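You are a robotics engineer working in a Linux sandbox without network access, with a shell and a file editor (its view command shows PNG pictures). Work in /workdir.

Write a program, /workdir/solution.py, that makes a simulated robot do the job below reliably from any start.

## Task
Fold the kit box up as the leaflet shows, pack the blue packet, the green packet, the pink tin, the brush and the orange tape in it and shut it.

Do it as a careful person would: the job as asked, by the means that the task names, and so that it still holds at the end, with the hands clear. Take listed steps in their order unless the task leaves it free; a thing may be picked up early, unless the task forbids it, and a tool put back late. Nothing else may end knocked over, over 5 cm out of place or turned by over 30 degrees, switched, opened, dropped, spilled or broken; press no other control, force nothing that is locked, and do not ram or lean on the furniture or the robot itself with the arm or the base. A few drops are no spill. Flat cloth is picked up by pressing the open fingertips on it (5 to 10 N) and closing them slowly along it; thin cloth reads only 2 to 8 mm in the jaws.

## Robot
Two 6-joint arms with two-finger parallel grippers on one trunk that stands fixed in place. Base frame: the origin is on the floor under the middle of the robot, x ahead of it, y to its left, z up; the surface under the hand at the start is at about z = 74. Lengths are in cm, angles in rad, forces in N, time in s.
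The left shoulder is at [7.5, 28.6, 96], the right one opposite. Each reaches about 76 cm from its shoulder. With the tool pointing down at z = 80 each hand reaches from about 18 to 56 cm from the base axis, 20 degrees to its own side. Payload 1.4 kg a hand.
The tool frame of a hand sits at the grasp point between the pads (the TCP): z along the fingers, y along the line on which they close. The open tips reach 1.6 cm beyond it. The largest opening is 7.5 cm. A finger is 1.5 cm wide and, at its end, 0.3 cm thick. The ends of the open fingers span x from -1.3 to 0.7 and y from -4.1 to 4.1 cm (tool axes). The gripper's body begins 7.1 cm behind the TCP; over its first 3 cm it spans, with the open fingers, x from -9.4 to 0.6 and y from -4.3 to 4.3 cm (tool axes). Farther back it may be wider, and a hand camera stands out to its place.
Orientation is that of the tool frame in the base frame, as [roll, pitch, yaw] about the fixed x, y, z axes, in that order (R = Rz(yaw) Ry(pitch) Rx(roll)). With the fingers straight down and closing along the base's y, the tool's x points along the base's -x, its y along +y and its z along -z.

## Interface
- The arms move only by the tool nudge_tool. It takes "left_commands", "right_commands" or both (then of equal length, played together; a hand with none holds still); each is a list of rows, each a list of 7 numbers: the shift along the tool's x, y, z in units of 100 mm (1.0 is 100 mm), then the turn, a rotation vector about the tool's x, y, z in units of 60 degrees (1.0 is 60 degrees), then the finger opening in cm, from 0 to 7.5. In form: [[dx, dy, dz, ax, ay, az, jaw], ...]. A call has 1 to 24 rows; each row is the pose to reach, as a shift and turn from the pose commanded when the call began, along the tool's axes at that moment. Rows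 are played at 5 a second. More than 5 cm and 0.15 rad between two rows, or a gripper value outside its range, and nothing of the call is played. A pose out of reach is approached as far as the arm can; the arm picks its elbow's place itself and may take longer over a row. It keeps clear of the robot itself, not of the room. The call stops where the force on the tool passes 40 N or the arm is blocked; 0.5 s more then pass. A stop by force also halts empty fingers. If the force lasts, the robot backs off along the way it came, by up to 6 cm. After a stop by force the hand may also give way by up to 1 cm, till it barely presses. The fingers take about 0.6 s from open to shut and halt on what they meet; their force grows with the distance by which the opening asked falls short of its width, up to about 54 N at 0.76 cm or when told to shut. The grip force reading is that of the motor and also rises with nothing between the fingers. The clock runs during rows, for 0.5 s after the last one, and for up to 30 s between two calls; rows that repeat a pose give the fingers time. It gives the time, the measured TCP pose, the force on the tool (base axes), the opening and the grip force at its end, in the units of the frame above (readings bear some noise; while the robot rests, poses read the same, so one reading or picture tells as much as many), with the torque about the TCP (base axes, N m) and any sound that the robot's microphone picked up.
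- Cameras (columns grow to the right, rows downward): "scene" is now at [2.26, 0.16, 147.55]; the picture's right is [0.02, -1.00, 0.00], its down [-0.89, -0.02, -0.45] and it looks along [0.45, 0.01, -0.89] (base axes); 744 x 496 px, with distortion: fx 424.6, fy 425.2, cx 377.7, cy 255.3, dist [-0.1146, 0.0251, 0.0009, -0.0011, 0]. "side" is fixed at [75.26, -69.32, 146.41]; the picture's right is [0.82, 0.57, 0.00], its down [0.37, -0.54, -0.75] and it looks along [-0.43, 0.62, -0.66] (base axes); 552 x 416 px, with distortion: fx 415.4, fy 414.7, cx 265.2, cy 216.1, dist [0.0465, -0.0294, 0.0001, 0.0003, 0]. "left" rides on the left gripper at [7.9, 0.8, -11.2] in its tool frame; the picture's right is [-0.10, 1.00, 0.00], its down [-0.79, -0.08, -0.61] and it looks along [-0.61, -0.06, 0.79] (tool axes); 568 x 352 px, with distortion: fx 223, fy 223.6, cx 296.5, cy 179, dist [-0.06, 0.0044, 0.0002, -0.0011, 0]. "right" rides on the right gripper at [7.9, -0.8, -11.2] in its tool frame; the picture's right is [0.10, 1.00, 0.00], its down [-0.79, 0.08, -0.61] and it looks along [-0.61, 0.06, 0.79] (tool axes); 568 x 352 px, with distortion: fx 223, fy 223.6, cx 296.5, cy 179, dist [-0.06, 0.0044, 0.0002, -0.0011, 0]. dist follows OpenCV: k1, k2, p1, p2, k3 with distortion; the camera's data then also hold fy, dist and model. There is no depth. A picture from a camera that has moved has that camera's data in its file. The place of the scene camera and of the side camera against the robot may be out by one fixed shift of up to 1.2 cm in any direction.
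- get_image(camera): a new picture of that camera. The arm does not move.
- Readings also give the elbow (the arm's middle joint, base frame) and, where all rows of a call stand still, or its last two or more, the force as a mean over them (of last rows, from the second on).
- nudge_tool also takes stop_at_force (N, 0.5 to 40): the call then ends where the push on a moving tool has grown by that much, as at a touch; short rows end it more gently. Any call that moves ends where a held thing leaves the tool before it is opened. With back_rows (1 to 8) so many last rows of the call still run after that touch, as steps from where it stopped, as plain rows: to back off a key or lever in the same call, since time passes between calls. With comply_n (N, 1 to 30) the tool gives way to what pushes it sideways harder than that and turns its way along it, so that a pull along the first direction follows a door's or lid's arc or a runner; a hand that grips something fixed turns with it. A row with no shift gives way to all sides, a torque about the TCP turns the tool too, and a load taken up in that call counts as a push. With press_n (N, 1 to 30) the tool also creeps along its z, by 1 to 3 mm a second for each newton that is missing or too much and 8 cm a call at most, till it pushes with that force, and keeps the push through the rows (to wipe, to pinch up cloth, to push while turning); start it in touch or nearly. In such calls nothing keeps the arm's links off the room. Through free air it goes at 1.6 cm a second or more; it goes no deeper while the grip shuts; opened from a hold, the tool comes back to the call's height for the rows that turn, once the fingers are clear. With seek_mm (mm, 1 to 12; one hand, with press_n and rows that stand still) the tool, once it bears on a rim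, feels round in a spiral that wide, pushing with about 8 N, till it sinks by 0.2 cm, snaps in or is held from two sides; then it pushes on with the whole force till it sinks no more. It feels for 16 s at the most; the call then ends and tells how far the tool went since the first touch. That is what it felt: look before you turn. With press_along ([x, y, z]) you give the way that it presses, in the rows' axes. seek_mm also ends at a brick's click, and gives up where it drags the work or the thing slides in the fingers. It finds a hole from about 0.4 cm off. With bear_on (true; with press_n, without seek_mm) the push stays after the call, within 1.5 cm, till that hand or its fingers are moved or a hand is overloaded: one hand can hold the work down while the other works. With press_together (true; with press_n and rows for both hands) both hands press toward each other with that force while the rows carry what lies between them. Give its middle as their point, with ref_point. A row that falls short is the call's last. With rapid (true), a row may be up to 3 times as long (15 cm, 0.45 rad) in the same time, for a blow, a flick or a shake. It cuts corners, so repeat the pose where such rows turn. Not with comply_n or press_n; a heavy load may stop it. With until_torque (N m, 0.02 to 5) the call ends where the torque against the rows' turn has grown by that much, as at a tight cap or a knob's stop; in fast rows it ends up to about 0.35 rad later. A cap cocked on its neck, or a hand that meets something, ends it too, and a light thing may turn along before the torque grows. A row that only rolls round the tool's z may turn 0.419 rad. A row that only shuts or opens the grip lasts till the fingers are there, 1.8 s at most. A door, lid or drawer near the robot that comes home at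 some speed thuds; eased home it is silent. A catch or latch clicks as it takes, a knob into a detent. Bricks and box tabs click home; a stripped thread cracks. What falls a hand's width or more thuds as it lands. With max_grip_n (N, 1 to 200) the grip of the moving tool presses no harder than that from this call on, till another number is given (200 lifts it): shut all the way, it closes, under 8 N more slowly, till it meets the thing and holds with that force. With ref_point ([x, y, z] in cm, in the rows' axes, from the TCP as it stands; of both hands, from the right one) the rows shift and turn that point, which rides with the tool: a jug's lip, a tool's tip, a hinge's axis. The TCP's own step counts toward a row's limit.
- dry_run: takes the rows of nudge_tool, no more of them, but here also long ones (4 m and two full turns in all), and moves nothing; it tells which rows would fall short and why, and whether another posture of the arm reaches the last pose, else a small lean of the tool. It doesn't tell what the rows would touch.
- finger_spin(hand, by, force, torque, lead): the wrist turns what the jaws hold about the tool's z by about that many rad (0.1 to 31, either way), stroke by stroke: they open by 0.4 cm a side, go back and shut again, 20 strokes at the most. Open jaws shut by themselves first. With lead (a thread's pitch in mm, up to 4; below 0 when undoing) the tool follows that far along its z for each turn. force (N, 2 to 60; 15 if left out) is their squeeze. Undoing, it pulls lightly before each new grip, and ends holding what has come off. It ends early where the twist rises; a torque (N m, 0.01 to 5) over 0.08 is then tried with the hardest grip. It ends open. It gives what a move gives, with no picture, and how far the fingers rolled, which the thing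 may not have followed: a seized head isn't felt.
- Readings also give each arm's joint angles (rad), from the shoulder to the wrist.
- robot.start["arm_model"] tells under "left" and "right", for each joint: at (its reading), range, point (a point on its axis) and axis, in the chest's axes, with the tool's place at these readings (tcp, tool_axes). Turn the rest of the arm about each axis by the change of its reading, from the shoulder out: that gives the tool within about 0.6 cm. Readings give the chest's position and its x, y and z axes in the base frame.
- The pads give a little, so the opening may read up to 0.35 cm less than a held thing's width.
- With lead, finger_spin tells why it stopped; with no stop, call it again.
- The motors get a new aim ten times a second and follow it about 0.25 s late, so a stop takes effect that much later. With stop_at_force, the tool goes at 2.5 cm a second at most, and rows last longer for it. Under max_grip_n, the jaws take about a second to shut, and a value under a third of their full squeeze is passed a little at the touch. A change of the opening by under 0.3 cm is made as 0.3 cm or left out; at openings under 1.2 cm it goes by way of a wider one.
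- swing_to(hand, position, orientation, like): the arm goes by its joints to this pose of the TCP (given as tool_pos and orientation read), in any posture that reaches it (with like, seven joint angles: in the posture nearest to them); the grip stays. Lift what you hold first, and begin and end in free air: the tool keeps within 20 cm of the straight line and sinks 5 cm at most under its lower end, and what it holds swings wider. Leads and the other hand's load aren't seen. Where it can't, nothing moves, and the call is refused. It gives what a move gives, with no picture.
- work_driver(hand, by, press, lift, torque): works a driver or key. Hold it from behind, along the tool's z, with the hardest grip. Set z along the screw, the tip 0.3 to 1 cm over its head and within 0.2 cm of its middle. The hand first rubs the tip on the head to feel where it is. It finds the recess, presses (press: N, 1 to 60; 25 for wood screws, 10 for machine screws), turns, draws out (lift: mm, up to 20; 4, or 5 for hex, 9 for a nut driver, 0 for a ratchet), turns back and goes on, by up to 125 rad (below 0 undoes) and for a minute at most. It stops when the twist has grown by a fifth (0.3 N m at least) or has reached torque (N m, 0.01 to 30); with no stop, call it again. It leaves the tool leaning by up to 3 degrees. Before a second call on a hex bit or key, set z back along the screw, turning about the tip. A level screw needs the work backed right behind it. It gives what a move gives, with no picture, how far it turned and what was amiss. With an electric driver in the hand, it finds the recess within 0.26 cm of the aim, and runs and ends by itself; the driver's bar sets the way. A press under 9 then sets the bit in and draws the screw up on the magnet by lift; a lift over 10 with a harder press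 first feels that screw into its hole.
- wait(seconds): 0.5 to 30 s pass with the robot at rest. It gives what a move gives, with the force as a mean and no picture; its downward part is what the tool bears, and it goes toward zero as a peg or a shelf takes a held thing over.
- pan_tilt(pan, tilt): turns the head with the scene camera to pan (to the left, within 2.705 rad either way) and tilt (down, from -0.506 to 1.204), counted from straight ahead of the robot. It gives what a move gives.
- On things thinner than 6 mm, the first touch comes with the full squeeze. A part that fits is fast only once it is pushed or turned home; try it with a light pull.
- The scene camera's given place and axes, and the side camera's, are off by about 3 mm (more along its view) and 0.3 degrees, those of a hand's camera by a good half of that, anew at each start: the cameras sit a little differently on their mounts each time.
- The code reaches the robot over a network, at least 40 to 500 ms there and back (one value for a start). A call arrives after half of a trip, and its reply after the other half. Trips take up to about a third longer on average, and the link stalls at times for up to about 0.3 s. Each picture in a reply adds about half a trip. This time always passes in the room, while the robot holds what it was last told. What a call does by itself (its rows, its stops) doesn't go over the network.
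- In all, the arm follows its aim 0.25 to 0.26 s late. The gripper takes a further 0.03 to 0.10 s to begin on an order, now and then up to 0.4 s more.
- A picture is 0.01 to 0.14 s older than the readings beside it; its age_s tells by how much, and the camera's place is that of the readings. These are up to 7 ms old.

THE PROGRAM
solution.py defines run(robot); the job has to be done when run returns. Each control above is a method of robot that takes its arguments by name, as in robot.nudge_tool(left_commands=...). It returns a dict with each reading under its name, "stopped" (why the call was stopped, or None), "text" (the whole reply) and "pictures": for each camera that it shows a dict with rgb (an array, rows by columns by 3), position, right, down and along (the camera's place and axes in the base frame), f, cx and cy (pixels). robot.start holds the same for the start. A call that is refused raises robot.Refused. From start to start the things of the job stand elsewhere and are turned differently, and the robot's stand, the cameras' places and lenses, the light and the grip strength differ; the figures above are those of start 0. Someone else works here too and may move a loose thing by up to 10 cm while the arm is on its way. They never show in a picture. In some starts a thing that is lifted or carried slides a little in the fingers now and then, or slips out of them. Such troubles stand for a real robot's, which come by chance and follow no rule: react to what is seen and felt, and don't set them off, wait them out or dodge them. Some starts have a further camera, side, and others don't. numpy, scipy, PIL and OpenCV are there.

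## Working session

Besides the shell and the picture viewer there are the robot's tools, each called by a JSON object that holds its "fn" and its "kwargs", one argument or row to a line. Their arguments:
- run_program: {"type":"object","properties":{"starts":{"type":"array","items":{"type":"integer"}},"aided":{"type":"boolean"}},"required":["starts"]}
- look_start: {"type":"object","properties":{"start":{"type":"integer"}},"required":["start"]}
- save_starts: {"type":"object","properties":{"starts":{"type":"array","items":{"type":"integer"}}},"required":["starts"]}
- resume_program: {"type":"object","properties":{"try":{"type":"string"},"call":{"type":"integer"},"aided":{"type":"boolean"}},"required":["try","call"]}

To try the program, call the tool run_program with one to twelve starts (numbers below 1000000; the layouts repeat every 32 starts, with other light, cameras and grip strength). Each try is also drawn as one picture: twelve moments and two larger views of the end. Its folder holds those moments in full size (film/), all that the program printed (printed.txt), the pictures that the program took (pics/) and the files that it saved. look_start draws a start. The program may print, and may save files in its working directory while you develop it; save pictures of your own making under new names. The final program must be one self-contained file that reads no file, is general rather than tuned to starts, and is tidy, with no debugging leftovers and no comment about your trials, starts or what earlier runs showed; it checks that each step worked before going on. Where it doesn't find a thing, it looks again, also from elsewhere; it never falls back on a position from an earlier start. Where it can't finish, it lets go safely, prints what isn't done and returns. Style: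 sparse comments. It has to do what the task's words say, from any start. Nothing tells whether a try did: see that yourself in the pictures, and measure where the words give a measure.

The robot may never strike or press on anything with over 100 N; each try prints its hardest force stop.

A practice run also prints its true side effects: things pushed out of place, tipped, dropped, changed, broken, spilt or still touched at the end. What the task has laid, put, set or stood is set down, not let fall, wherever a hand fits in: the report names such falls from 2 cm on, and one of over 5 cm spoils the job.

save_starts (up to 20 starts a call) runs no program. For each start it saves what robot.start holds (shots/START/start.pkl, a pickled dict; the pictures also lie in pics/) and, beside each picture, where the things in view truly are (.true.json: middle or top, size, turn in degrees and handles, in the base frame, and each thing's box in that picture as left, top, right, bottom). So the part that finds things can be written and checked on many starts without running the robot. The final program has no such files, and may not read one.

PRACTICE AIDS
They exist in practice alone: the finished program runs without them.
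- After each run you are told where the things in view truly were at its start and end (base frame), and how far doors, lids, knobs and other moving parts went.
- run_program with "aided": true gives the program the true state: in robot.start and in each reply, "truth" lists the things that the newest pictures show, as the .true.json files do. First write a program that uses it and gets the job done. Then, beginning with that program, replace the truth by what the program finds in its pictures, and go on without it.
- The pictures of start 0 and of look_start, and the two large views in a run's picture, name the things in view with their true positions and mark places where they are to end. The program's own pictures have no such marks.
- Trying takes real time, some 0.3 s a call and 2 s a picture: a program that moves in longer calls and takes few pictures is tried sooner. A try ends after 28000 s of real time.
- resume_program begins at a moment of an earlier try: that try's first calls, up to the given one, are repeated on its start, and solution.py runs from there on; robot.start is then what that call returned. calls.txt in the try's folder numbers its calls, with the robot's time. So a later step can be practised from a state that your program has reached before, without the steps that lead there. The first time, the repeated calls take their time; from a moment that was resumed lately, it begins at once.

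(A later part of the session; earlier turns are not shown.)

```bash
cd /workdir; for d in runs/067*; do echo $d $(stat -c %y $d/solution.py | cut -c12-19) $(stat -c %y $d/printed.txt | cut -c12-19); done; grep -h PINCH runs/067*/printed.txt | sort -s -k2,3 | cut -c7-
```

```text
runs/067_start10 21:33:24 21:38:17
runs/067_start11 21:33:39 21:37:35
runs/067_start12 21:33:20 21:37:57
runs/067_start16 21:33:41 21:38:52
runs/067_start21 21:33:39 21:37:34
runs/067_start25 21:33:21 21:37:11
runs/067_start30 21:33:41 21:37:32
runs/067_start4 21:33:23 21:38:35
('F', 17) wing+ l z -0.15 held 5.44 sq 12 end 3.50 sq 0 A 0 -> 10 est 12 drift 0.3
('F', 17) wing+ l z -0.15 held 4.83 sq 13 end 3.88 sq 12 A 10 -> 14 est 16 drift 1.8
('F', 17) wing+ l z -0.16 held 5.30 sq 10 end 0.00 sq 32 A 14 -> 14 est 17 drift 1.1
('F', 17) side- r z 0.03 held 6.71 sq 13 end 4.91 sq 0 A 0 -> 14 est 14 drift 0.1
('F', 17) side- r z 0.08 held 6.60 sq 14 end 4.82 sq 0 A 14 -> 24 est 25 drift 1.0
('F', 17) wing+ l z 0.23 held 5.65 sq 14 end 3.10 sq 0 A 0 -> 0 est -1 drift 0.2
('F', 17) wing+ l z 0.19 held 5.65 sq 14 end 2.75 sq 0 A 0 -> 0 est -1 drift 0.1
('F', 17) wing+ l z 0.22 held 5.60 sq 14 end 2.68 sq 0 A 0 -> 0 est -0 drift 0.0
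('F', 17) side+ l z 0.43 held 1.90 sq 8 end 1.90 sq 8 A 0 -> 0 est 2 drift 0.1
('F', 17) side+ l z 0.32 held 6.71 sq 12 end 4.94 sq 0 A 0 -> 11 est 13 drift 0.1
('F', 17) side+ l z 0.28 held 6.31 sq 12 end 4.58 sq 12 A 11 -> 18 est 17 drift 1.8
('F', 17) wing+ r z 0.14 held 5.37 sq 15 end 3.83 sq 0 A 0 -> 12 est 12 drift 0.2
('F', 17) wing+ r z 0.22 held 4.94 sq 10 end 3.87 sq 15 A 12 -> 23 est 23 drift 0.2
('F', 17) side+ r z -0.35 held 5.44 sq 14 end 2.99 sq 0 A 0 -> 4 est 6 drift 0.9
('F', 17) side+ r z -0.28 held 5.85 sq 14 end 0.00 sq 0 A 4 -> 6 est 13 drift 0.7
('F', 17) side+ r z -0.32 held 5.71 sq 14 end 2.86 sq 0 A 6 -> 5 est 9 drift 1.2
('F', 22) flap l z -0.10 held 5.47 sq 18 end 3.06 sq 0 A 0 -> 9 est 9 drift 0.1
('F', 22) flap l z -0.10 held 5.51 sq 17 end 1.60 sq 0 A 9 -> 8 est 8 drift 0.7
('F', 22) flap l z -0.12 held 5.41 sq 18 end 2.48 sq 0 A 8 -> 11 est 10 drift 0.5
('F', 22) wing- l z 0.03 held 5.78 sq 18 end 3.07 sq 0 A 0 -> 17 est 17 drift 0.6
('F', 22) flap l z 0.18 held 4.81 sq 18 end 1.31 sq 0 A 0 -> 3 est 5 drift 0.8
('F', 22) flap l z 0.15 held 5.33 sq 18 end 1.31 sq 0 A 3 -> 4 est 7 drift 0.0
('F', 22) flap l z 0.15 held 4.61 sq 18 end 0.00 sq 21 A 4 -> 3 est 5 drift 0.3
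('F', 22) wing+ l z 0.30 held 5.96 sq 17 end 4.14 sq 0 A 0 -> 12 est 11 drift 0.2
('F', 22) wing+ l z 0.26 held 5.74 sq 17 end 3.39 sq 0 A 12 -> 18 est 13 drift 0.7
('F', 22) side+ l z -0.09 held 5.59 sq 20 end 1.52 sq 0 A 0 -> 0 est 1 drift 1.0
('F', 22) side+ l z -0.11 held 5.62 sq 19 end 1.52 sq 0 A 0 -> 0 est 1 drift 0.7
('F', 22) side+ l z -0.12 held 5.88 sq 18 end 1.18 sq 0 A 0 -> 0 est 1 drift 0.5
('F', 22) side+ l z 0.14 held 0.00 sq 40 end 0.00 sq 40 A 0 -> -0 est 1 drift 0.2
('F', 22) side+ l z 0.18 held 4.88 sq 19 end 1.49 sq 0 A 0 -> 10 est 10 drift 1.8
('F', 22) side+ l z 0.14 held 4.81 sq 20 end 3.94 sq 13 A 10 -> 25 est 22 drift 0.7
('F', 22) flap r z 0.32 held 5.37 sq 18 end 3.37 sq 0 A 0 -> 12 est 13 drift 0.1
('F', 22) flap r z 0.29 held 5.07 sq 17 end 3.80 sq 17 A 12 -> 25 est 28 drift 0.6
('F', 22) wing+ l z 0.62 held 5.00 sq 19 end 1.85 sq 0 A 0 -> 4 est 3 drift 0.2
('F', 22) wing+ l z 0.54 held 5.24 sq 18 end 1.85 sq 0 A 4 -> 5 est 5 drift 0.1
('F', 22) wing+ l z 0.54 held 5.25 sq 20 end 0.00 sq 0 A 5 -> 5 est 5 drift 0.2
('F', 26) wing- l z -0.11 held 5.44 sq 21 end 2.31 sq 0 A 0 -> 3 est 2 drift 0.0
('F', 26) wing- l z -0.11 held 4.83 sq 21 end 1.29 sq 0 A 3 -> 4 est 3 drift 0.1
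('F', 26) wing- l z -0.13 held 4.90 sq 23 end 0.00 sq 0 A 4 -> 4 est 3 drift 0.3
('F', 26) wing+ l z -0.06 held 4.10 sq 22 end 1.90 sq 0 A 0 -> 8 est 10 drift 1.1
('F', 26) wing+ l z 0.23 held 3.88 sq 22 end 2.98 sq 18 A 8 -> 26 est 25 drift 1.1
('F', 26) wing- l z -0.06 held 4.10 sq 23 end 1.19 sq 0 A 0 -> 13 est 12 drift 0.2
('F', 26) wing- l z -0.02 held 3.98 sq 24 end 2.83 sq 22 A 13 -> 38 est 39 drift 0.4
('F', 26) side- r z -0.09 held 6.34 sq 23 end 1.19 sq 0 A 0 -> 2 est 1 drift 0.4
('F', 26) side- r z -0.01 held 5.24 sq 21 end 1.51 sq 0 A 2 -> 2 est 2 drift 0.2
('F', 26) side- r z -0.11 held 6.45 sq 22 end 3.09 sq 0 A 2 -> 2 est 1 drift 0.2
('F', 26) flap l z 0.20 held 4.11 sq 26 end 2.37 sq 0 A 0 -> 10 est 9 drift 2.3
('F', 26) flap l z 0.13 held 3.92 sq 22 end 2.85 sq 24 A 10 -> 28 est 25 drift 1.6
('F', 26) flap l z -0.09 held 4.10 sq 25 end 2.90 sq 21 A 0 -> 22 est 22 drift 0.5
('F', 26) wing- r z 0.41 held 5.43 sq 23 end 1.21 sq 0 A 0 -> 2 est 2 drift 0.4
('F', 26) wing- r z 0.38 held 4.71 sq 17 end 3.45 sq 23 A 2 -> 16 est 13 drift 1.0
('F', 26) side- r z -0.12 held 4.74 sq 24 end 0.00 sq 22 A 0 -> 11 est 9 drift 0.4
('P', 1.1, (0.3, 0.9, 1.4, 1.6)) side+ r z -0.68 held 6.36 sq 2 end 4.73 sq 0 A 0 -> 0 est 1 drift 0.9
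('P', 1.1, (0.3, 0.9, 1.4, 1.6)) side+ r z -0.71 held 6.43 sq 4 end 4.66 sq 0 A 0 -> 0 est 9 drift 1.5
('P', 1.1, (0.3, 0.9, 1.4, 1.6)) side+ r z -0.65 held 6.43 sq 3 end 4.73 sq 0 A 0 -> 0 est 2 drift 0.8
('P', 1.1, (0.3, 0.9, 1.4, 1.6)) flap l z -0.03 held 5.87 sq 8 end 4.10 sq 0 A 0 -> 1 est 3 drift 0.5
('P', 1.1, (0.3, 0.9, 1.4, 1.6)) flap l z -0.01 held 5.94 sq 16 end 4.30 sq 0 A 1 -> 4 est 6 drift 0.7
('P', 1.1, (0.3, 0.9, 1.4, 1.6)) flap l z -0.04 held 5.92 sq 14 end 4.25 sq 0 A 4 -> 5 est 7 drift 0.6
('P', 1.1, (0.3, 0.9, 1.4, 1.6)) side+ r z -0.38 held 6.28 sq 0 end 4.45 sq 0 A 0 -> 0 est 2 drift 1.7
('P', 1.1, (0.3, 0.9, 1.4, 1.6)) side+ r z -0.38 held 6.41 sq 4 end 4.66 sq 0 A 0 -> 0 est 1 drift 1.0
('P', 1.1, (0.3, 0.9, 1.4, 1.6)) side+ r z -0.35 held 6.37 sq 2 end 4.61 sq 0 A 0 -> 0 est 1 drift 0.7
('P', 1.1, (0.3, 0.9, 1.4, 1.6)) wing- l z 0.07 held 5.68 sq 1 end 3.96 sq 6 A 0 -> 15 est 18 drift 0.4
('P', 1.1, (0.3, 0.9, 1.4, 1.6)) wing- l z 0.03 held 5.63 sq 13 end 3.82 sq 5 A 15 -> 25 est 29 drift 0.9
('P', 1.1, (0.3, 0.9, 1.4, 1.6)) side- l z 0.18 held 6.47 sq 7 end 4.74 sq 0 A 0 -> 0 est 4 drift 0.5
('P', 1.1, (0.3, 0.9, 1.4, 1.6)) side- l z 0.13 held 6.62 sq 16 end 4.96 sq 0 A 0 -> 2 est 5 drift 0.7
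('P', 1.1, (0.3, 0.9, 1.4, 1.6)) side- l z 0.11 held 6.62 sq 16 end 4.77 sq 0 A 2 -> 8 est 6 drift 0.8
('P', 1.1, (0.3, 0.9, 1.4, 1.6)) side- l z 0.30 held 6.53 sq 7 end 4.81 sq 4 A 0 -> 17 est 18 drift 0.8
('P', 1.1, (0.3, 0.9, 1.4, 1.6)) wing- l z 0.18 held 5.80 sq 7 end 4.11 sq 0 A 0 -> 4 est 6 drift 0.1
('P', 1.1, (0.3, 0.9, 1.4, 1.6)) wing- l z 0.24 held 5.75 sq 4 end 4.00 sq 5 A 4 -> 15 est 16 drift 0.2
('P', 1.1, (0.3, 0.9, 1.4, 1.6)) wing- l z 0.29 held 5.54 sq 4 end 3.89 sq 4 A 15 -> 26 est 28 drift 0.1
('P', 1.3, (0.1, 0.6, 1.0, 1.2)) side+ l z -0.07 held 6.34 sq 9 end 4.90 sq 0 A 0 -> 0 est 2 drift 0.6
('P', 1.3, (0.1, 0.6, 1.0, 1.2)) side+ l z -0.19 held 6.25 sq 5 end 4.96 sq 0 A 0 -> 3 est 5 drift 1.0
('P', 1.3, (0.1, 0.6, 1.0, 1.2)) side+ l z -0.08 held 6.28 sq 8 end 4.99 sq 0 A 3 -> 4 est 6 drift 1.2
('P', 1.3, (0.1, 0.6, 1.0, 1.2)) side- r z -0.16 held 6.32 sq 12 end 5.08 sq 0 A 0 -> 2 est 5 drift 0.6
('P', 1.3, (0.1, 0.6, 1.0, 1.2)) side- r z -0.15 held 6.34 sq 12 end 5.08 sq 0 A 2 -> 4 est 6 drift 0.7
('P', 1.3, (0.1, 0.6, 1.0, 1.2)) flap l z 0.11 held 5.78 sq 16 end 4.31 sq 0 A 0 -> 5 est 8 drift 0.4
('P', 1.3, (0.1, 0.6, 1.0, 1.2)) flap l z 0.07 held 5.57 sq 7 end 4.12 sq 0 A 5 -> 9 est 13 drift 0.5
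('P', 1.3, (0.1, 0.6, 1.0, 1.2)) flap l z 0.05 held 5.52 sq 12 end 4.07 sq 2 A 9 -> 19 est 23 drift 0.6
('P', 1.3, (0.1, 0.6, 1.0, 1.2)) wing+ l z -0.04 held 5.55 sq 8 end 4.18 sq 0 A 0 -> 2 est 3 drift 0.7
('P', 1.3, (0.1, 0.6, 1.0, 1.2)) wing+ l z -0.04 held 5.59 sq 7 end 4.33 sq 0 A 2 -> 4 est 6 drift 0.9
('P', 1.3, (0.1, 0.6, 1.0, 1.2)) wing+ l z -0.01 held 5.51 sq 7 end 4.22 sq 0 A 4 -> 5 est 7 drift 0.4
('P', 1.3, (0.1, 0.6, 1.0, 1.2)) wing+ l z 0.12 held 5.69 sq 10 end 4.45 sq 0 A 0 -> 0 est 5 drift 0.2
('P', 1.3, (0.1, 0.6, 1.0, 1.2)) wing+ l z 0.11 held 5.74 sq 14 end 4.46 sq 0 A 0 -> 3 est 6 drift 0.4
('P', 1.3, (0.1, 0.6, 1.0, 1.2)) wing+ l z 0.09 held 5.69 sq 14 end 4.43 sq 0 A 3 -> 4 est 7 drift 0.3
('P', 1.3, (0.1, 0.6, 1.0, 1.2)) side- l z -0.44 held 6.14 sq 2 end 4.76 sq 0 A 0 -> 0 est 2 drift 0.9
('P', 1.3, (0.1, 0.6, 1.0, 1.2)) side- l z -0.41 held 6.21 sq 4 end 4.84 sq 0 A 0 -> 0 est 2 drift 1.0
('P', 1.3, (0.1, 0.6, 1.0, 1.2)) side- l z -0.42 held 6.17 sq 3 end 4.78 sq 0 A 0 -> 0 est 2 drift 1.0
('P', 1.3, (0.1, 0.6, 1.0, 1.2)) flap l z 0.40 held 5.63 sq 7 end 4.13 sq 0 A 0 -> 0 est 1 drift 0.7
('P', 1.3, (0.1, 0.6, 1.0, 1.2)) flap l z 0.39 held 5.81 sq 20 end 4.49 sq 2 A 0 -> 17 est 13 drift 0.5
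```

```bash
cd /workdir; ls; wc -l src/*; cat mk.sh; cat src/a_base.py src/b_reach.py src/c_arm.py
```

```text
an10.py
an9.py
box.py
cam.py
ck
data.py
fit0.py
mk.sh
mock.py
mont.py
old
pics
runs
shots
solution.py
src
start0
v
    86 src/a_base.py
   134 src/b_reach.py
   126 src/c_arm.py
    94 src/d_box.py
   141 src/d_room.py
   174 src/d_view.py
   215 src/e_rig.py
   199 src/f_eyes.py
   307 src/g_strokes.py
   347 src/h_fold.py
   155 src/i_pack.py
    96 src/j_shut.py
    88 src/x_aid.py
    39 src/x_eyes.py
    16 src/x_main.py
  2217 total
#!/bin/bash
cd /workdir/src; cat a_base.py b_reach.py c_arm.py d_box.py d_view.py d_room.py e_rig.py f_eyes.py g_strokes.py h_fold.py i_pack.py j_shut.py x_aid.py ${1:-x_main.py} > ../solution.py; cd ..; python3 -c "import solution"
import re

import numpy as np
import cv2
from scipy.spatial.transform import Rotation

DEG = np.pi / 180
EX, EY, EZ = np.eye(3)
HANDS = ('left', 'right')
OTHER = dict(left='right', right='left')
TABLE = 74.
TIP = np.array([0.05, 0., 1.6])


class Trouble(Exception):
    """A step that did not work."""


def vec(*a):
    return np.array(a, float)


def norm(v):
    return np.linalg.norm(v, axis=-1)


def unit(v):
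    v = np.asarray(v, float)
    return v / norm(v)[..., None]


def dot(a, b):
    return (a * b).sum(-1)


def cross(a, b):
    a, b = np.asarray(a, float), np.asarray(b, float)
    return a[..., [1, 2, 0]] * b[..., [2, 0, 1]] - a[..., [2, 0, 1]] * b[..., [1, 2, 0]]


def along(amount, direction):
    return np.asarray(amount, float)[..., None] * direction


def turned(R, v):
    return (R @ np.asarray(v, float)[..., None])[..., 0]


def skew(a):
    return cross(np.eye(3), np.asarray(a, float)[..., None, :])


def spin(axis, angle):
    K, a = skew(axis), np.asarray(angle, float)[..., None, None]
    return np.eye(3) + np.sin(a) * K + (1 - np.cos(a)) * (K @ K)


def rotv(v):
    v = np.asarray(v, float)
    if v.ndim == 1:
        return cv2.Rodrigues(v)[0]
    return spin(v / (norm(v)[..., None] + 1e-12), norm(v))


def logr(R):
    w = vec(R[2, 1] - R[1, 2], R[0, 2] - R[2, 0], R[1, 0] - R[0, 1]) / 2
    s, c = np.sqrt(w @ w), (R[0, 0] + R[1, 1] + R[2, 2] - 1) / 2
    if c < -0.9:
        return Rotation.from_matrix(R).as_rotvec()
    return w * (np.arctan2(s, c) / s if s > 1e-9 else 1.)


def frame(z, x):
    z, x = np.broadcast_arrays(unit(z), np.asarray(x, float))
    x = unit(x - along(dot(z, x), z))
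    return np.stack([x, cross(z, x), z], -1)


def wrap(a, period=2 * np.pi):
    return (a + period / 2) % period - period / 2


def grid(*values):
    """Every combination of the values, one flat array for each."""
    return [a.ravel() for a in np.meshgrid(*[np.asarray(v, float) for v in values], indexing='ij')]


# ---------------------------------------------------------------- reach and clearance

LOW, HIGH = vec(-2.58, -1.54, .3, -1.54, .03, -2.06), vec(3.02, 2.06, 3.05, 1.54, 3.11, 2.06)
# x, y, z, radius, share of the jaw's opening in y
BALLS = np.array([[-4.4, 0, -12, 3.2, 0], [7.9, 0, -11.2, 2.2, 0], [3, 0, -12, 1, 0], [-4.4, 0, -16.7, 3.6, 0]] +
                 [[x, y * s, z, r, k * s] for s in (1, -1) for x, y, z, r, k in
                  ((-1.2, 2.6, -8.6, 2.5, 0), (-7.6, 2.6, -8.6, 2.5, 0), (-1.3, .8, -2.8, 1.9, .5),
                   (-1.2, 1.3, -5.8, 2, .5), (-5.2, 1.3, -5.8, 2, .5))])
RADII = np.r_[BALLS[:, 3], 4.2, 4.5, 4, 4.5, 6.5, 7]
HULL = np.array([[7.9, 0, -11.2, 2.8, 0], [-4.4, 0, -16.7, 4, 0]] +
                [[x, y * s, z, r, k * s] for s in (1, -1) for x, y, z, r, k in
                 ((-9.4, 4.3, -7.1, 1, 0), (.6, 4.3, -7.1, 0, 0), (-8, 2.8, -5.8, .5, .5), (.7, 2.8, -5.8, 0, .5))])


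def pitched(out, angle):
    return along(np.sin(angle), out) + along(np.cos(angle), EZ)


def on_hand(table, tip, R, jaw):
    local = table[:, :3] - TIP + along(np.asarray(jaw)[..., None] * table[:, 4], EY)
    return tip[..., None, :] + local @ np.swapaxes(R, -1, -2)


def posture(side, tip, R):
    """Nominal joint angles, spare reach (cm) and points on the forearm for arrays of fingertip poses."""
    z, x = R[..., 2], R[..., 0]
    w = tip - 4.41 * x - 18.25 * z
    turn = np.arctan2(w[..., 1] - 30 * side, w[..., 0] - 6)
    out = along(np.cos(turn), EX) + along(np.sin(turn), EY)
    n = cross(EZ, out)
    pitch = np.arctan2(dot(z, out), z[..., 2]) % (2 * np.pi)
    link = pitched(out, pitch)
    wrist, shoulder = w - 7.39 * link, vec(6, 30 * side, 96) + 2 * out
    a, b = dot(wrist - shoulder, out), wrist[..., 2] - 96
    d = np.hypot(a, b)
    bend = np.arccos(np.clip((d * d - 26.4 ** 2 - 25.22 ** 2) / (2 * 26.4 * 25.22), -1, 1))
    lift = np.arctan2(a, b) - np.arctan2(25.22 * np.sin(bend), 26.4 + 25.22 * np.cos(bend))
    inward = cross(n, link)
    q = np.stack([-side * turn, lift, bend + .242, pitch - lift - bend - .242,
                  np.pi / 2 + side * np.arcsin(np.clip(dot(z, n), -1, 1)),
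                  -side * np.arctan2(dot(cross(inward, x), z), dot(inward, x))], -1)
    spare = np.minimum(51.3 - d, 20 * np.minimum(q - LOW, HIGH - q).min(-1))
    elbow = shoulder + 26.4 * pitched(out, lift)
    return q, spare, np.stack([w - 5 * inward] + [wrist + (elbow - wrist) * t for t in (0, .25, .5, .75, 1)], -2)


def tip_pose(side, q):
    """The inverse of posture."""
    turn, lift, bend, pitch, yaw, roll = np.moveaxis(q, -1, 0)
    out = along(np.cos(turn), EX) + along(-side * np.sin(turn), EY)
    n, link = cross(EZ, out), pitched(out, lift + bend + pitch)
    z = along(np.sin(yaw), link) - along(side * np.cos(yaw), n)
    x = turned(spin(z, -side * roll), cross(n, link))
    w = vec(6, 30 * side, 96) + 2 * out + 26.4 * pitched(out, lift) + 25.22 * pitched(out, lift + bend - .242) + 7.39 * link
    return w + 4.41 * x + 18.25 * z, frame(z, x)


def covering(tip, R, jaw, forearm):
    return np.concatenate([on_hand(BALLS, tip, R, jaw), forearm], -2)


def plate_gap(balls):
    return (np.hypot(np.maximum(balls[..., 0] - 16, 0), np.maximum(balls[..., 2] - 90, 0)) - RADII).min(-1) - 1


def arm_gap(balls, others):
    """Gap between arrays of covered arms and one list of covered arms."""
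    others, radii = others.reshape(-1, 3), np.resize(RADII, others.size // 3)
    square = dot(balls, balls)[..., None] + dot(others, others) - 2 * balls @ others.T
    return ((np.sqrt(np.maximum(square, 0)) - radii).min(-1) - RADII).min(-1)


def floor_gap(tip, R, jaw):
    return (on_hand(HULL, tip, R, jaw)[..., 2] - HULL[:, 3]).min(-1) - TABLE


def hand_gap(tip, R, jaw, points):
    """A lower bound of the distance from the hand to the nearest of the points."""
    x, y, z = np.moveaxis((points - tip[..., None, :]) @ R, -1, 0)
    y, back = abs(y), -z
    wide = y - np.asarray(jaw)[..., None] / 2
    finger = np.maximum.reduce([x - .65, (-x - .65 - back) * .71, -x - 8, -wide, (wide - .3 - .34 * back) * .95, z, back - 8.7])
    body = np.maximum.reduce([x - .6, -x - 9.4, y - 4.3, 8.7 - back, back - 22])
    camera = np.maximum.reduce([x - 10.2, -x, y - 2.8, 10.4 - back, back - 15.5])
    return np.minimum(np.minimum(finger, body), camera).min(-1, initial=99.)


def strained(tip, R, force):
    """Roughly the pose to command so that the fingertips push with that force; and the wrist's twist."""
    lever = R @ vec(4.41, 0, 21.1)
    twist = cross(lever, force) / 900
    return tip + cross(twist, lever) + .2 * force, rotv(twist) @ R, norm(twist)


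def leanings(limit, step=10, rolls=24):
    """Tool orientations that point down within so many degrees."""
    a, b, roll = grid(*[np.arange(-limit, limit + 1, step)] * 2, np.arange(rolls) * 2 * np.pi / rolls)
    return (rotv((along(a, EX) + along(b, EY)) * DEG) @ spin(EZ, roll) @ frame(-EZ, -EX))[np.hypot(a, b) <= limit + 3]


def key(tip, R, jaw=0., force=(0, 0, 0), moment=(0, 0, 0)):
    """A waypoint: fingertip pose, opening and the push that the hand is to exert there."""
    return [np.asarray(v, float) for v in (tip, R, jaw, force, moment)]


class Stroke:
    """Alternative runs of waypoints, as arrays over (alternative, waypoint)."""

    def __init__(self, keys, cost=0., end=0., **traits):
        shapes = ((3,), (3, 3), (), (3,), (3,))
        n = np.broadcast_shapes((1,), *[v.shape[:v.ndim - len(s)] for k in keys for v, s in zip(k, shapes)])
        self.tip, self.R, self.jaw, self.force, self.moment = (
            np.stack([np.broadcast_to(k[i], n + s) for k in keys], 1) for i, s in enumerate(shapes))
        self.cost, self.end, self.index = np.zeros(n) + cost, np.zeros(n) + end, np.arange(n[0])
        self.__dict__.update(traits)

    def only(self, chosen):
        new = Stroke.__new__(Stroke)
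        new.__dict__ = {name: v[chosen] for name, v in self.__dict__.items()}
        return new

    def moved(self, R, t):
        new = self.only(slice(None))
        new.tip, new.R, new.force, new.moment = self.tip @ R.T + t, R @ self.R, self.force @ R.T, self.moment @ R.T
        return new

    def keys(self, i=0):
        return [key(*k) for k in zip(self.tip[i], self.R[i], self.jaw[i], self.force[i], self.moment[i])]

    def balls(self, side):
        poses = (self.tip, self.R), strained(self.tip, self.R, self.force)[:2]
        return np.concatenate([covering(tip, R, self.jaw, posture(side, tip, R)[2]) for tip, R in poses], 1)


# ---------------------------------------------------------------- arms

JOINTS = [0, 1, 3, 4, 5, 6]
STIFF = vec(80, 80, 80, 10, 10, 10)                      # N m / rad
DRAG, LOAD_DRAG = vec(.42, .42, .36, .11, .115, .115), 0.15
FLEX = vec(.04, .04, .03, .42, .35, .35) * DEG           # rad / N m, beyond the encoders
PLAY = vec(.16, .07, .02, .03, .08, .06) * DEG


class Arm:
    """Kinematics of one arm and a model of its soft joints."""

    def __init__(self, name, start):
        m, chest = start['arm_model'][name], np.array(start['chest position'])
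        self.name, self.side = name, 1 if name == 'left' else -1
        self.q0 = np.array(m['at'])[JOINTS]
        self.lo, self.hi = np.array(m['range'])[JOINTS].T
        self.points = np.array(m['point'])[JOINTS] + chest
        self.axes = np.array([unit(m['axis'][j]) for j in JOINTS])
        self.gens = [(skew(a), skew(a) @ skew(a)) for a in self.axes]
        self.p0 = np.array(m['tcp']) + chest
        self.R0 = Rotation.from_matrix(np.array(m['tool_axes']).T).as_matrix()
        self.offset = np.zeros(6)
        self.read(start)
        self.cmd = self.q.copy()
        self.aim = self.fk(self.q)[:2]
        self.jaw = self.width
        self.rub = np.zeros(6)
        self.force = np.zeros(6)
        self.goal = None
        self.way = self.q.copy()
        self.lost = False

    def fk(self, q):
        R, t = np.eye(3), np.zeros(3)
        P, A = np.empty((6, 3)), np.empty((6, 3))
        d = q - self.q0
        s, c = np.sin(d), 1 - np.cos(d)
        for i, (K, KK) in enumerate(self.gens):
            P[i], A[i] = R @ self.points[i] + t, R @ self.axes[i]
            R = R + R @ (s[i] * K + c[i] * KK)
            t = P[i] - R @ self.points[i]
        return R @ self.p0 + t, R @ self.R0, P, A

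    def ik(self, p, R, q, steps=40):
        """Joint angles for a TCP pose, and what is left of the error in cm."""
        q = np.array(q, float)
        for _ in range(steps):
            pc, Rc, P, A = self.fk(q)
            e = np.concatenate([p - pc, 20 * logr(R @ Rc.T)])
            if e @ e < 1e-5:
                break
            J = np.vstack([cross(A, pc - P).T, 20 * A.T])
            d = np.linalg.solve(J.T @ J + np.eye(6) * min(4., .05 + e @ e), J.T @ e)
            new = np.clip(q + d * min(1., .5 / max(abs(d).max(), 1e-9)), self.lo, self.hi)
            if abs(new - q).max() < 1e-5:
                break
            q = new
        return q, float(np.sqrt(e @ e))

    def read(self, reply):
        p = np.array(reply[self.name + '_tool_pos'])
        R = Rotation.from_euler('xyz', reply[self.name + '_orientation']).as_matrix()
        self.q = self.ik(p, R, np.array(reply[self.name + '_joint angles'])[JOINTS])[0]
        self.width, self.squeeze = reply[self.name + '_grip_width'], reply[self.name + '_finger_force']

    def planned(self):
        p, R = self.fk(self.way)[:2]
        return p + R @ TIP, R

    def balls(self):
        poses = self.planned(), (self.aim[0] + self.aim[1] @ TIP, self.aim[1])
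        return np.array([covering(tip, R, self.jaw, posture(self.side, tip, R)[2]) for tip, R in poses])

    def lose_track(self, cmd):
        self.cmd, self.aim, self.goal = cmd, self.fk(cmd)[:2], None
        self.force = np.zeros(6)
        self.way, self.lost = self.true_q(), True

    def torques(self, q, force):
        """Joint torques of the arm's weight and of a push by the tool."""
        p, R, P, A = self.fk(q)
        mass = vec(0, 1.2, 1., .45, .35, .6) * 9.8
        at = np.array([P[0], (P[1] + P[2]) / 2, (P[2] + P[3]) / 2, P[4], P[5], p + R @ vec(-4, 0, -8)])
        moment = np.cumsum((mass[:, None] * at)[::-1], 0)[::-1] - np.cumsum(mass[::-1])[::-1, None] * P
        weight = (cross(moment, -EZ) * A).sum(1) / 100
        return weight, (cross(A, p + R @ TIP - P) @ force[:3] + A @ force[3:]) / 100

    def hidden(self, q, force, rub):
        """True joint angles minus read ones."""
        weight, push = self.torques(q, force)
        return self.offset + FLEX * (weight - push) - PLAY * rub

    def true_q(self):
        return self.q + self.hidden(self.q, self.force, self.rub)

    def pose(self):
        p, R = self.fk(self.true_q())[:2]
        return p + R @ TIP, R

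    def lag(self):
        """Joint torques that the motors exert beyond the arm's weight."""
        return (self.cmd - self.q) * STIFF

    def felt(self):
        """The push of the tool, as the joints' deflection shows it."""
        p, R, P, A = self.fk(self.q)
        weight, push = self.torques(self.q, self.force)
        drag = DRAG + LOAD_DRAG * abs(push - weight)
        J = cross(A, p + R @ TIP - P) / 100 / drag[:, None]
        return np.linalg.lstsq(J, self.lag() / drag - self.rub, rcond=None)[0]

    def commands(self, track):
        """Motor aims for a list of (true joint angles, push): deflection and friction are added in."""
        out, last, rub = [], self.q if self.goal is None else self.goal, self.rub
        for theta, force in track:
            weight, push = self.torques(theta, force)
            q = theta - self.offset - FLEX * (weight - push)
            rub = np.clip(rub + (q - last) / (0.12 * DEG), -1, 1)
            last = q
            drag = DRAG + LOAD_DRAG * abs(push - weight)
            out.append(np.clip(q + PLAY * rub + (push + rub * drag) / STIFF, self.lo + .004, self.hi - .004))
        self.rub, self.goal, self.force, self.way = rub, last, np.array(track[-1][1], float), track[-1][0]
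        return out
```

```bash
cd /workdir; cat src/d_box.py src/e_rig.py
```

```text
# ---------------------------------------------------------------- the box

# Box frame: u across, v from the front wall toward the lid, z up from the table.
CARD = .3


def sprung(angle):
    """Where a crease comes to rest after it was folded so far."""
    return .6 * (angle - 20)


def both_sides(half):
    return half + [(-u, v) for u, v in half[::-1]]


def panel_table():
    """name: parent, middle of the crease, outward direction, outline; all as the blank lies flat."""
    table = {
        'base': (None, (0, 0), (0, 1), both_sides([(10.15, -9.15), (10.15, 9.15)])),
        'front': ('base', (0, -9.15), (0, -1), both_sides([(10.2, -14.2), (10.2, -9.15)])),
        'top': ('front', (0, -14.2), (0, -1), both_sides([(9.85, -14.9), (9.85, -14.2)])),
        'inner': ('top', (0, -14.9), (0, -1), both_sides([(9.55, -19.82), (9.85, -14.9)])),
        'back': ('base', (0, 9.15), (0, 1), both_sides([(10.2, 9.15), (10.2, 14.2)])),
        'lid': ('back', (0, 14.2), (0, 1), both_sides([(9.7, 14.2), (9.7, 31.55)])),
        'flap': ('lid', (0, 31.55), (0, 1), both_sides([(9.4, 31.55), (8.15, 35.92)]))}
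    ear = [(10.5, 8.8), (15.05, 8.8), (15.05, 12.8), (13.9, 14.7), (10.5, 14.7)]
    wing = [(9.7, 15.), (11.6, 16.05), (13.1, 18.), (14.05, 19.6), (14.05, 29.5), (9.7, 31.05)]
    for s, tag in ((1, '+'), (-1, '-')):
        def mirrored(points, t=1):
            return [(s * u, t * v) for u, v in points][::s * t]
        table['side' + tag] = 'base', (10.15 * s, 0), (s, 0), mirrored([(10.15, -8.8), (15.2, -8.8), (15.2, 8.8), (10.15, 8.8)])
        table['front ear' + tag] = 'side' + tag, (12.8 * s, -8.8), (0, -1), mirrored(ear, -1)
        table['back ear' + tag] = 'side' + tag, (12.8 * s, 8.8), (0, 1), mirrored(ear)
        table['wing' + tag] = 'lid', (9.7 * s, 24.5), (s, 0), mirrored(wing)
    return table


class Panel:
    def __init__(self, parent, crease, out, outline):
        self.parent, self.crease, self.out = parent, vec(*crease, CARD / 2), vec(*out, 0)
        self.axis = cross(self.out, EZ)
        self.corners = np.array([(u, v, CARD / 2) for u, v in outline])
        self.length = ((self.corners - self.crease) @ self.out).max()
        self.rim = np.vstack([np.linspace(a, b, int(norm(b - a) / 1.2) + 1, endpoint=False)
                              for a, b in zip(self.corners, np.roll(self.corners, -1, 0))])


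PANELS = {name: Panel(*row) for name, row in panel_table().items()}


def panel_frames(angle):
    """For each panel the motion (R, t) that takes it from lying flat to its place in the box frame."""
    frames = {'base': (np.eye(3), np.zeros(3))}
    for name, panel in PANELS.items():
        if panel.parent:
            Q, (R, t) = rotv(along(angle[name] * DEG, panel.axis)), frames[panel.parent]
            frames[name] = R @ Q, t + turned(R, panel.crease - Q @ panel.crease)
    return frames


def placement(pose):
    return rotv(EZ * pose[2]), vec(pose[0], pose[1], TABLE)


def family(name):
    return [name] + [n for child, panel in PANELS.items() if panel.parent == name for n in family(child)]


class Box:
    def __init__(self, pose):
        self.pose = np.array(pose, float)
        self.angle = dict.fromkeys(PANELS, 0.)

    def angles(self):
        return np.array([list(self.angle.values())])

    def rims(self, skip=(), **angles):
        """Points on the panels' outlines, in the box frame."""
        frames = panel_frames({**self.angle, **angles})
        return np.vstack([PANELS[n].rim[:0 if n in skip else None] @ R.T + t for n, (R, t) in frames.items()])

    def raised(self, skip=(), **angles):
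        points = self.rims(skip, **angles)
        return points[points[:, 2] > 1.2]

    def world(self, points, pose=None):
        R, t = placement(self.pose if pose is None else pose)
        return points @ R.T + t

    def local(self, points):
        R, t = placement(self.pose)
        return (points - t) @ R


# ---------------------------------------------------------------- moving

def badness(margins):
    return np.exp(-margins.clip(-20)).sum(1) + 25 * (margins.min(1) < 0)


class Plan:
    """The alternative of a stroke that a hand is to play."""

    def __init__(self, arm, stroke, i, score, margin):
        self.arm, self.hand, self.stroke = arm, arm.name, stroke.only([i])
        self.keys, self.index, self.score, self.margin = stroke.keys(i), stroke.index[i], score, margin

    def balls(self):
        return self.stroke.balls(self.arm.side)[0]


class Rig:
    """Both arms: playing waypoints, choosing among strokes and travelling clear of things."""

    def __init__(self, robot):
        self.robot = robot
        self.arms = {hand: Arm(hand, robot.start) for hand in HANDS}
        self.room, self.box = Room(), None
        self.random = np.random.default_rng(0)
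        self.heard, self.last, self.failures = '', None, []

    def note(self, reply):
        for arm in self.arms.values():
            arm.read(reply)
        self.heard += reply['text']
        return reply

    def play(self, arm, aims, jaws, hold=1, **options):
        rows = []
        for aim, last, jaw in zip(aims, [arm.cmd] + aims, jaws):
            (p0, R0), (p1, R1) = arm.fk(last)[:2], arm.fk(aim)[:2]
            n = int(max(norm(p1 - p0) / 4.5, norm(logr(R0.T @ R1)) / .135)) + 1
            rows += [(last + (aim - last) * i / n, float(np.clip(jaw, 0, 7.5))) for i in range(1, n + 1)]
        rows += rows[-1:] * hold
        for i in range(0, len(rows), 24):
            (p0, R0), commands = arm.aim, []
            for arm.cmd, arm.jaw in rows[i:i + 24]:
                p, R = arm.aim = arm.fk(arm.cmd)[:2]
                commands.append([*(R0.T @ (p - p0) / 10), *(logr(R0.T @ R) / (60 * DEG)), arm.jaw])
            reply = self.note(self.robot.nudge_tool(**{arm.name + '_commands': commands}, **options))
            if reply['stopped']:
                for each in self.arms.values():
                    each.lose_track(each.q)
                raise Trouble(f"the {arm.name} arm {reply['stopped']}")
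            short = re.search(r'out of reach[^:]*: row (\d+)', reply['text'])
            if short:
                arm.lose_track(rows[i + int(short[1]) - 1][0])
                raise Trouble(f'the {arm.name} arm fell short')

    def move(self, arm, keys, step=2., **options):
        """Go through waypoints in straight lines."""
        theta, (p0, R0), push0, jaw0 = arm.way, arm.planned(), arm.force, arm.jaw
        track, jaws = [], []
        for p, R, jaw, force, moment in keys:
            push, turn = np.r_[force, moment], logr(R0.T @ R)
            n = int(max(norm(p - p0) / step, norm(turn) / min(.11, step * .06), norm(force - push0[:3]) / 4)) + 1
            for t in np.arange(1, n + 1) / n:
                Rt = R0 @ rotv(turn * t)
                theta = arm.ik(p0 + (p - p0) * t - Rt @ TIP, Rt, theta)[0]
                track.append((theta, push0 + (push - push0) * t))
                jaws.append(jaw0 + (jaw - jaw0) * t if jaw > 0 else 0.)
            p0, R0, push0, jaw0 = p, R, push, jaw
        self.play(arm, arm.commands(track), jaws, **options)

    def settle(self, arm, waypoint, bias, limit):
        """Go to a waypoint against an unknown load; gives how far beyond it the arm had to aim."""
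        for again in range(4):
            self.move(arm, [key(waypoint[0] + bias, *waypoint[1:])], step=1.)
            better = np.clip(bias + waypoint[0] - arm.pose()[0], -limit, limit)
            if norm(better - bias) < .25:
                break
            bias = better
        return bias

    def grip(self, arm, jaw, force=200, hold=2):
        self.play(arm, [arm.cmd], [jaw], hold=hold, max_grip_n=force)
        return arm.width

    def obstacles(self, skip=()):
        points = [self.box.world(self.box.raised(skip))] if self.box else []
        return np.vstack(points + [self.room.loose(skip)])

    def shunned(self, hand, stroke):
        """What it costs each alternative to resemble one that has failed."""
        return sum(4 * np.exp(-norm(stroke.tip[:, 0] - f.keys[0][0]) / 4 - norm(norm(stroke.R[:, 0] - f.keys[0][1])) / .4)
                   for f in self.failures if f.hand == hand)

    def choose(self, stroke, points=None, others=None, hands=HANDS, paired=False):
        """The best alternative of a stroke, by its margins to the arm's limits and to things."""
        best = None
        for hand in hands:
            arm, s = self.arms[hand], stroke
            tip, R, twist = strained(s.tip, s.R, s.force)
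            q, spare = posture(arm.side, s.tip, s.R)[:2]
            jump = abs(np.diff(q, axis=1)).max((1, 2), initial=0)
            M = np.c_[np.minimum(spare, posture(arm.side, tip, R)[1]).min(1) - 1, (.22 - twist.max(1)) * 40, (1.3 - jump) * 6,
                      2 * floor_gap(s.tip, s.R, s.jaw).min(1), self.room.footing(s.tip, s.R, s.jaw, s.force)]
            cost = s.cost + self.shunned(hand, s)
            rank = badness(M) + cost
            order = np.argsort(rank)
            for first in range(0, len(order), 250):
                keep = order[first:first + 250]
                if best and rank[keep[0]] > min(best.score, 30):
                    break
                part = s.only(keep)
                balls = part.balls(arm.side)
                planned = balls[:, :s.tip.shape[1]]
                margins = [M[keep], 2 * plate_gap(balls).min(1) - .4, self.room.gap(planned).min(1),
                           planned[..., len(BALLS):, 2].min((1, 2)) - TABLE - 5]
                if points is not None:
                    margins.append(2 * hand_gap(part.tip, part.R, part.jaw, points).min(1))
                if paired:
                    margins.append(np.min([arm_gap(balls[:, k], other) for k, other in enumerate(others[:s.tip.shape[1]])], 0) - 2.5)
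                elif others is not None:
                    margins.append(arm_gap(balls, others).min(1) - 3)
                margins = np.column_stack(margins)
                score = badness(margins) + cost[keep]
                i = score.argmin()
                if best is None or score[i] < best.score:
                    best = Plan(arm, part, i, score[i], margins[i].min())
                    best.margins = margins[i]
        return best

    def clearances(self, arm, q, jaw, points, carried):
        tip, R = tip_pose(arm.side, q)
        forearm = posture(arm.side, tip, R)[2]
        balls = covering(tip, R, jaw, forearm)
        low = np.minimum(floor_gap(tip, R, jaw), tip[..., 2] - abs(R[..., 2, 1]) * jaw / 2 - TABLE)
        gaps = [plate_gap(balls) + 1, self.room.gap(balls), arm_gap(balls, self.arms[OTHER[arm.name]].balls()) - 2,
                low - 1 - carried, hand_gap(tip - carried * EZ, R, jaw, points), hand_gap(tip, R, jaw, points),
                np.maximum(norm(forearm[..., :2] - vec(2, 0)) - 12, 10 - forearm[..., 0]).min(-1)]
        return np.stack(gaps, -1)

    def travel(self, arm, goal, carried=0., speed=.13):
        """Go by the joints to a waypoint, round whatever is in the way."""
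        tip, R, jaw = goal[:3]
        start, end = arm.way, arm.ik(tip - R @ TIP, R, posture(arm.side, tip, R)[0])[0]
        wide, points = max(jaw, arm.width), self.obstacles()
        ends = self.clearances(arm, np.array([start, end]), wide, points, carried)

        def samples(route):
            legs = [np.linspace(a, b, int(abs(b - a).max() / speed) + 2)[1:] for a, b in zip(route, route[1:])]
            return np.vstack(legs)

        def lifted(q, by):
            return q - by * vec(0, 1, 0, -.5, 0, 0)

        best = None
        for attempt in range(120):
            if attempt < 4:
                by = .12 * attempt
                route = [start, lifted(start, by), lifted(end, by), end] if by else [start, end]
            else:
                noise = self.random.normal(size=(2, 6)) * vec(.2, .2, .2, .3, .3, .3) * min(2., attempt / 30)
                share = self.random.uniform(0, .4, 2)
                vias = np.array([start + (end - start) * share[0], end + (start - end) * share[1]])
                route = [start, *np.clip(lifted(vias, self.random.uniform(0, .45)) + noise, LOW + .1, HIGH - .1), end]
            q = samples(route)
            need = np.minimum.reduce([np.full((len(q), 1), 2.) + 0 * ends[0]] +
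                                     [e - .2 + 3 * abs(q - at).max(1)[:, None] for e, at in zip(ends, (start, end))])
            slack = (self.clearances(arm, q, wide, points, carried) - need).min()
            if best is None or slack > best[0]:
                best = slack, q
            if slack > 0:
                break
        if best[0] < -1.2:
            raise Trouble(f'no free way for the {arm.name} arm')
        self.play(arm, arm.commands([(q, np.zeros(6)) for q in best[1]]), [jaw] * len(best[1]))

    def park(self, arm, others=None):
        """Draw an arm back, clear of where the other one is and is going."""
        turn, reach = grid((-10, 5, 20, 35, 50), (21, 26))
        out = along(np.cos(turn * DEG), EX) + along(arm.side * np.sin(turn * DEG), EY)
        stroke = Stroke([key(vec(6, 30 * arm.side, 97) + along(reach, out), frame(.2 * out - EZ, -out), arm.jaw)],
                        cost=abs(turn - 35) / 50 + reach / 100)
        there = self.arms[OTHER[arm.name]].balls()
        plan = self.choose(stroke, others=there if others is None else np.vstack([there, others]), hands=[arm.name])
        if norm(arm.planned()[0] - plan.keys[0][0]) > 1:
            self.travel(arm, plan.keys[0])

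    def begin(self, plan):
        self.park(self.arms[OTHER[plan.hand]], plan.balls())
        self.last = plan
        self.travel(plan.arm, plan.keys[0])

    def withdraw(self, arm, jaw=None):
        """Let go, back away from the work and take up the thread after a stop."""
        for attempt in range(3):
            try:
                tip, R = arm.pose()
                jaw = min(7.5, 2 * arm.width + 2.5) if jaw is None else jaw
                if tip[2] < TABLE + 20 and attempt < 2:
                    self.move(arm, [key(tip, R, arm.jaw)])
                    self.grip(arm, jaw)
                    back, up, inward = grid((0, 2, 4.5), (0, 3, 6), (0, 3, 6))
                    away = tip - along(back, R[:, 2])
                    end = away + along(up, EZ) + along(inward, unit((vec(6, 30 * arm.side, 0) - tip) * vec(1, 1, 0)))
                    stroke = Stroke([key(away, R, jaw), key(end, R, jaw)], cost=9 - back - .7 * up + .2 * inward)
                    self.move(arm, self.choose(stroke, others=self.arms[OTHER[arm.name]].balls(), hands=[arm.name]).keys)
                if arm.lost:
                    q, (p, R) = arm.q.copy(), arm.fk(arm.q)[:2]
                    self.note(self.robot.swing_to(hand=arm.name, position=list(p), like=list(np.insert(q, 2, 0)),
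                                                  orientation=list(Rotation.from_matrix(R).as_euler('xyz'))))
                    arm.cmd, arm.aim, arm.goal, arm.lost = q, (p, R), None, False
                return
            except (Trouble, self.robot.Refused):
                continue
```

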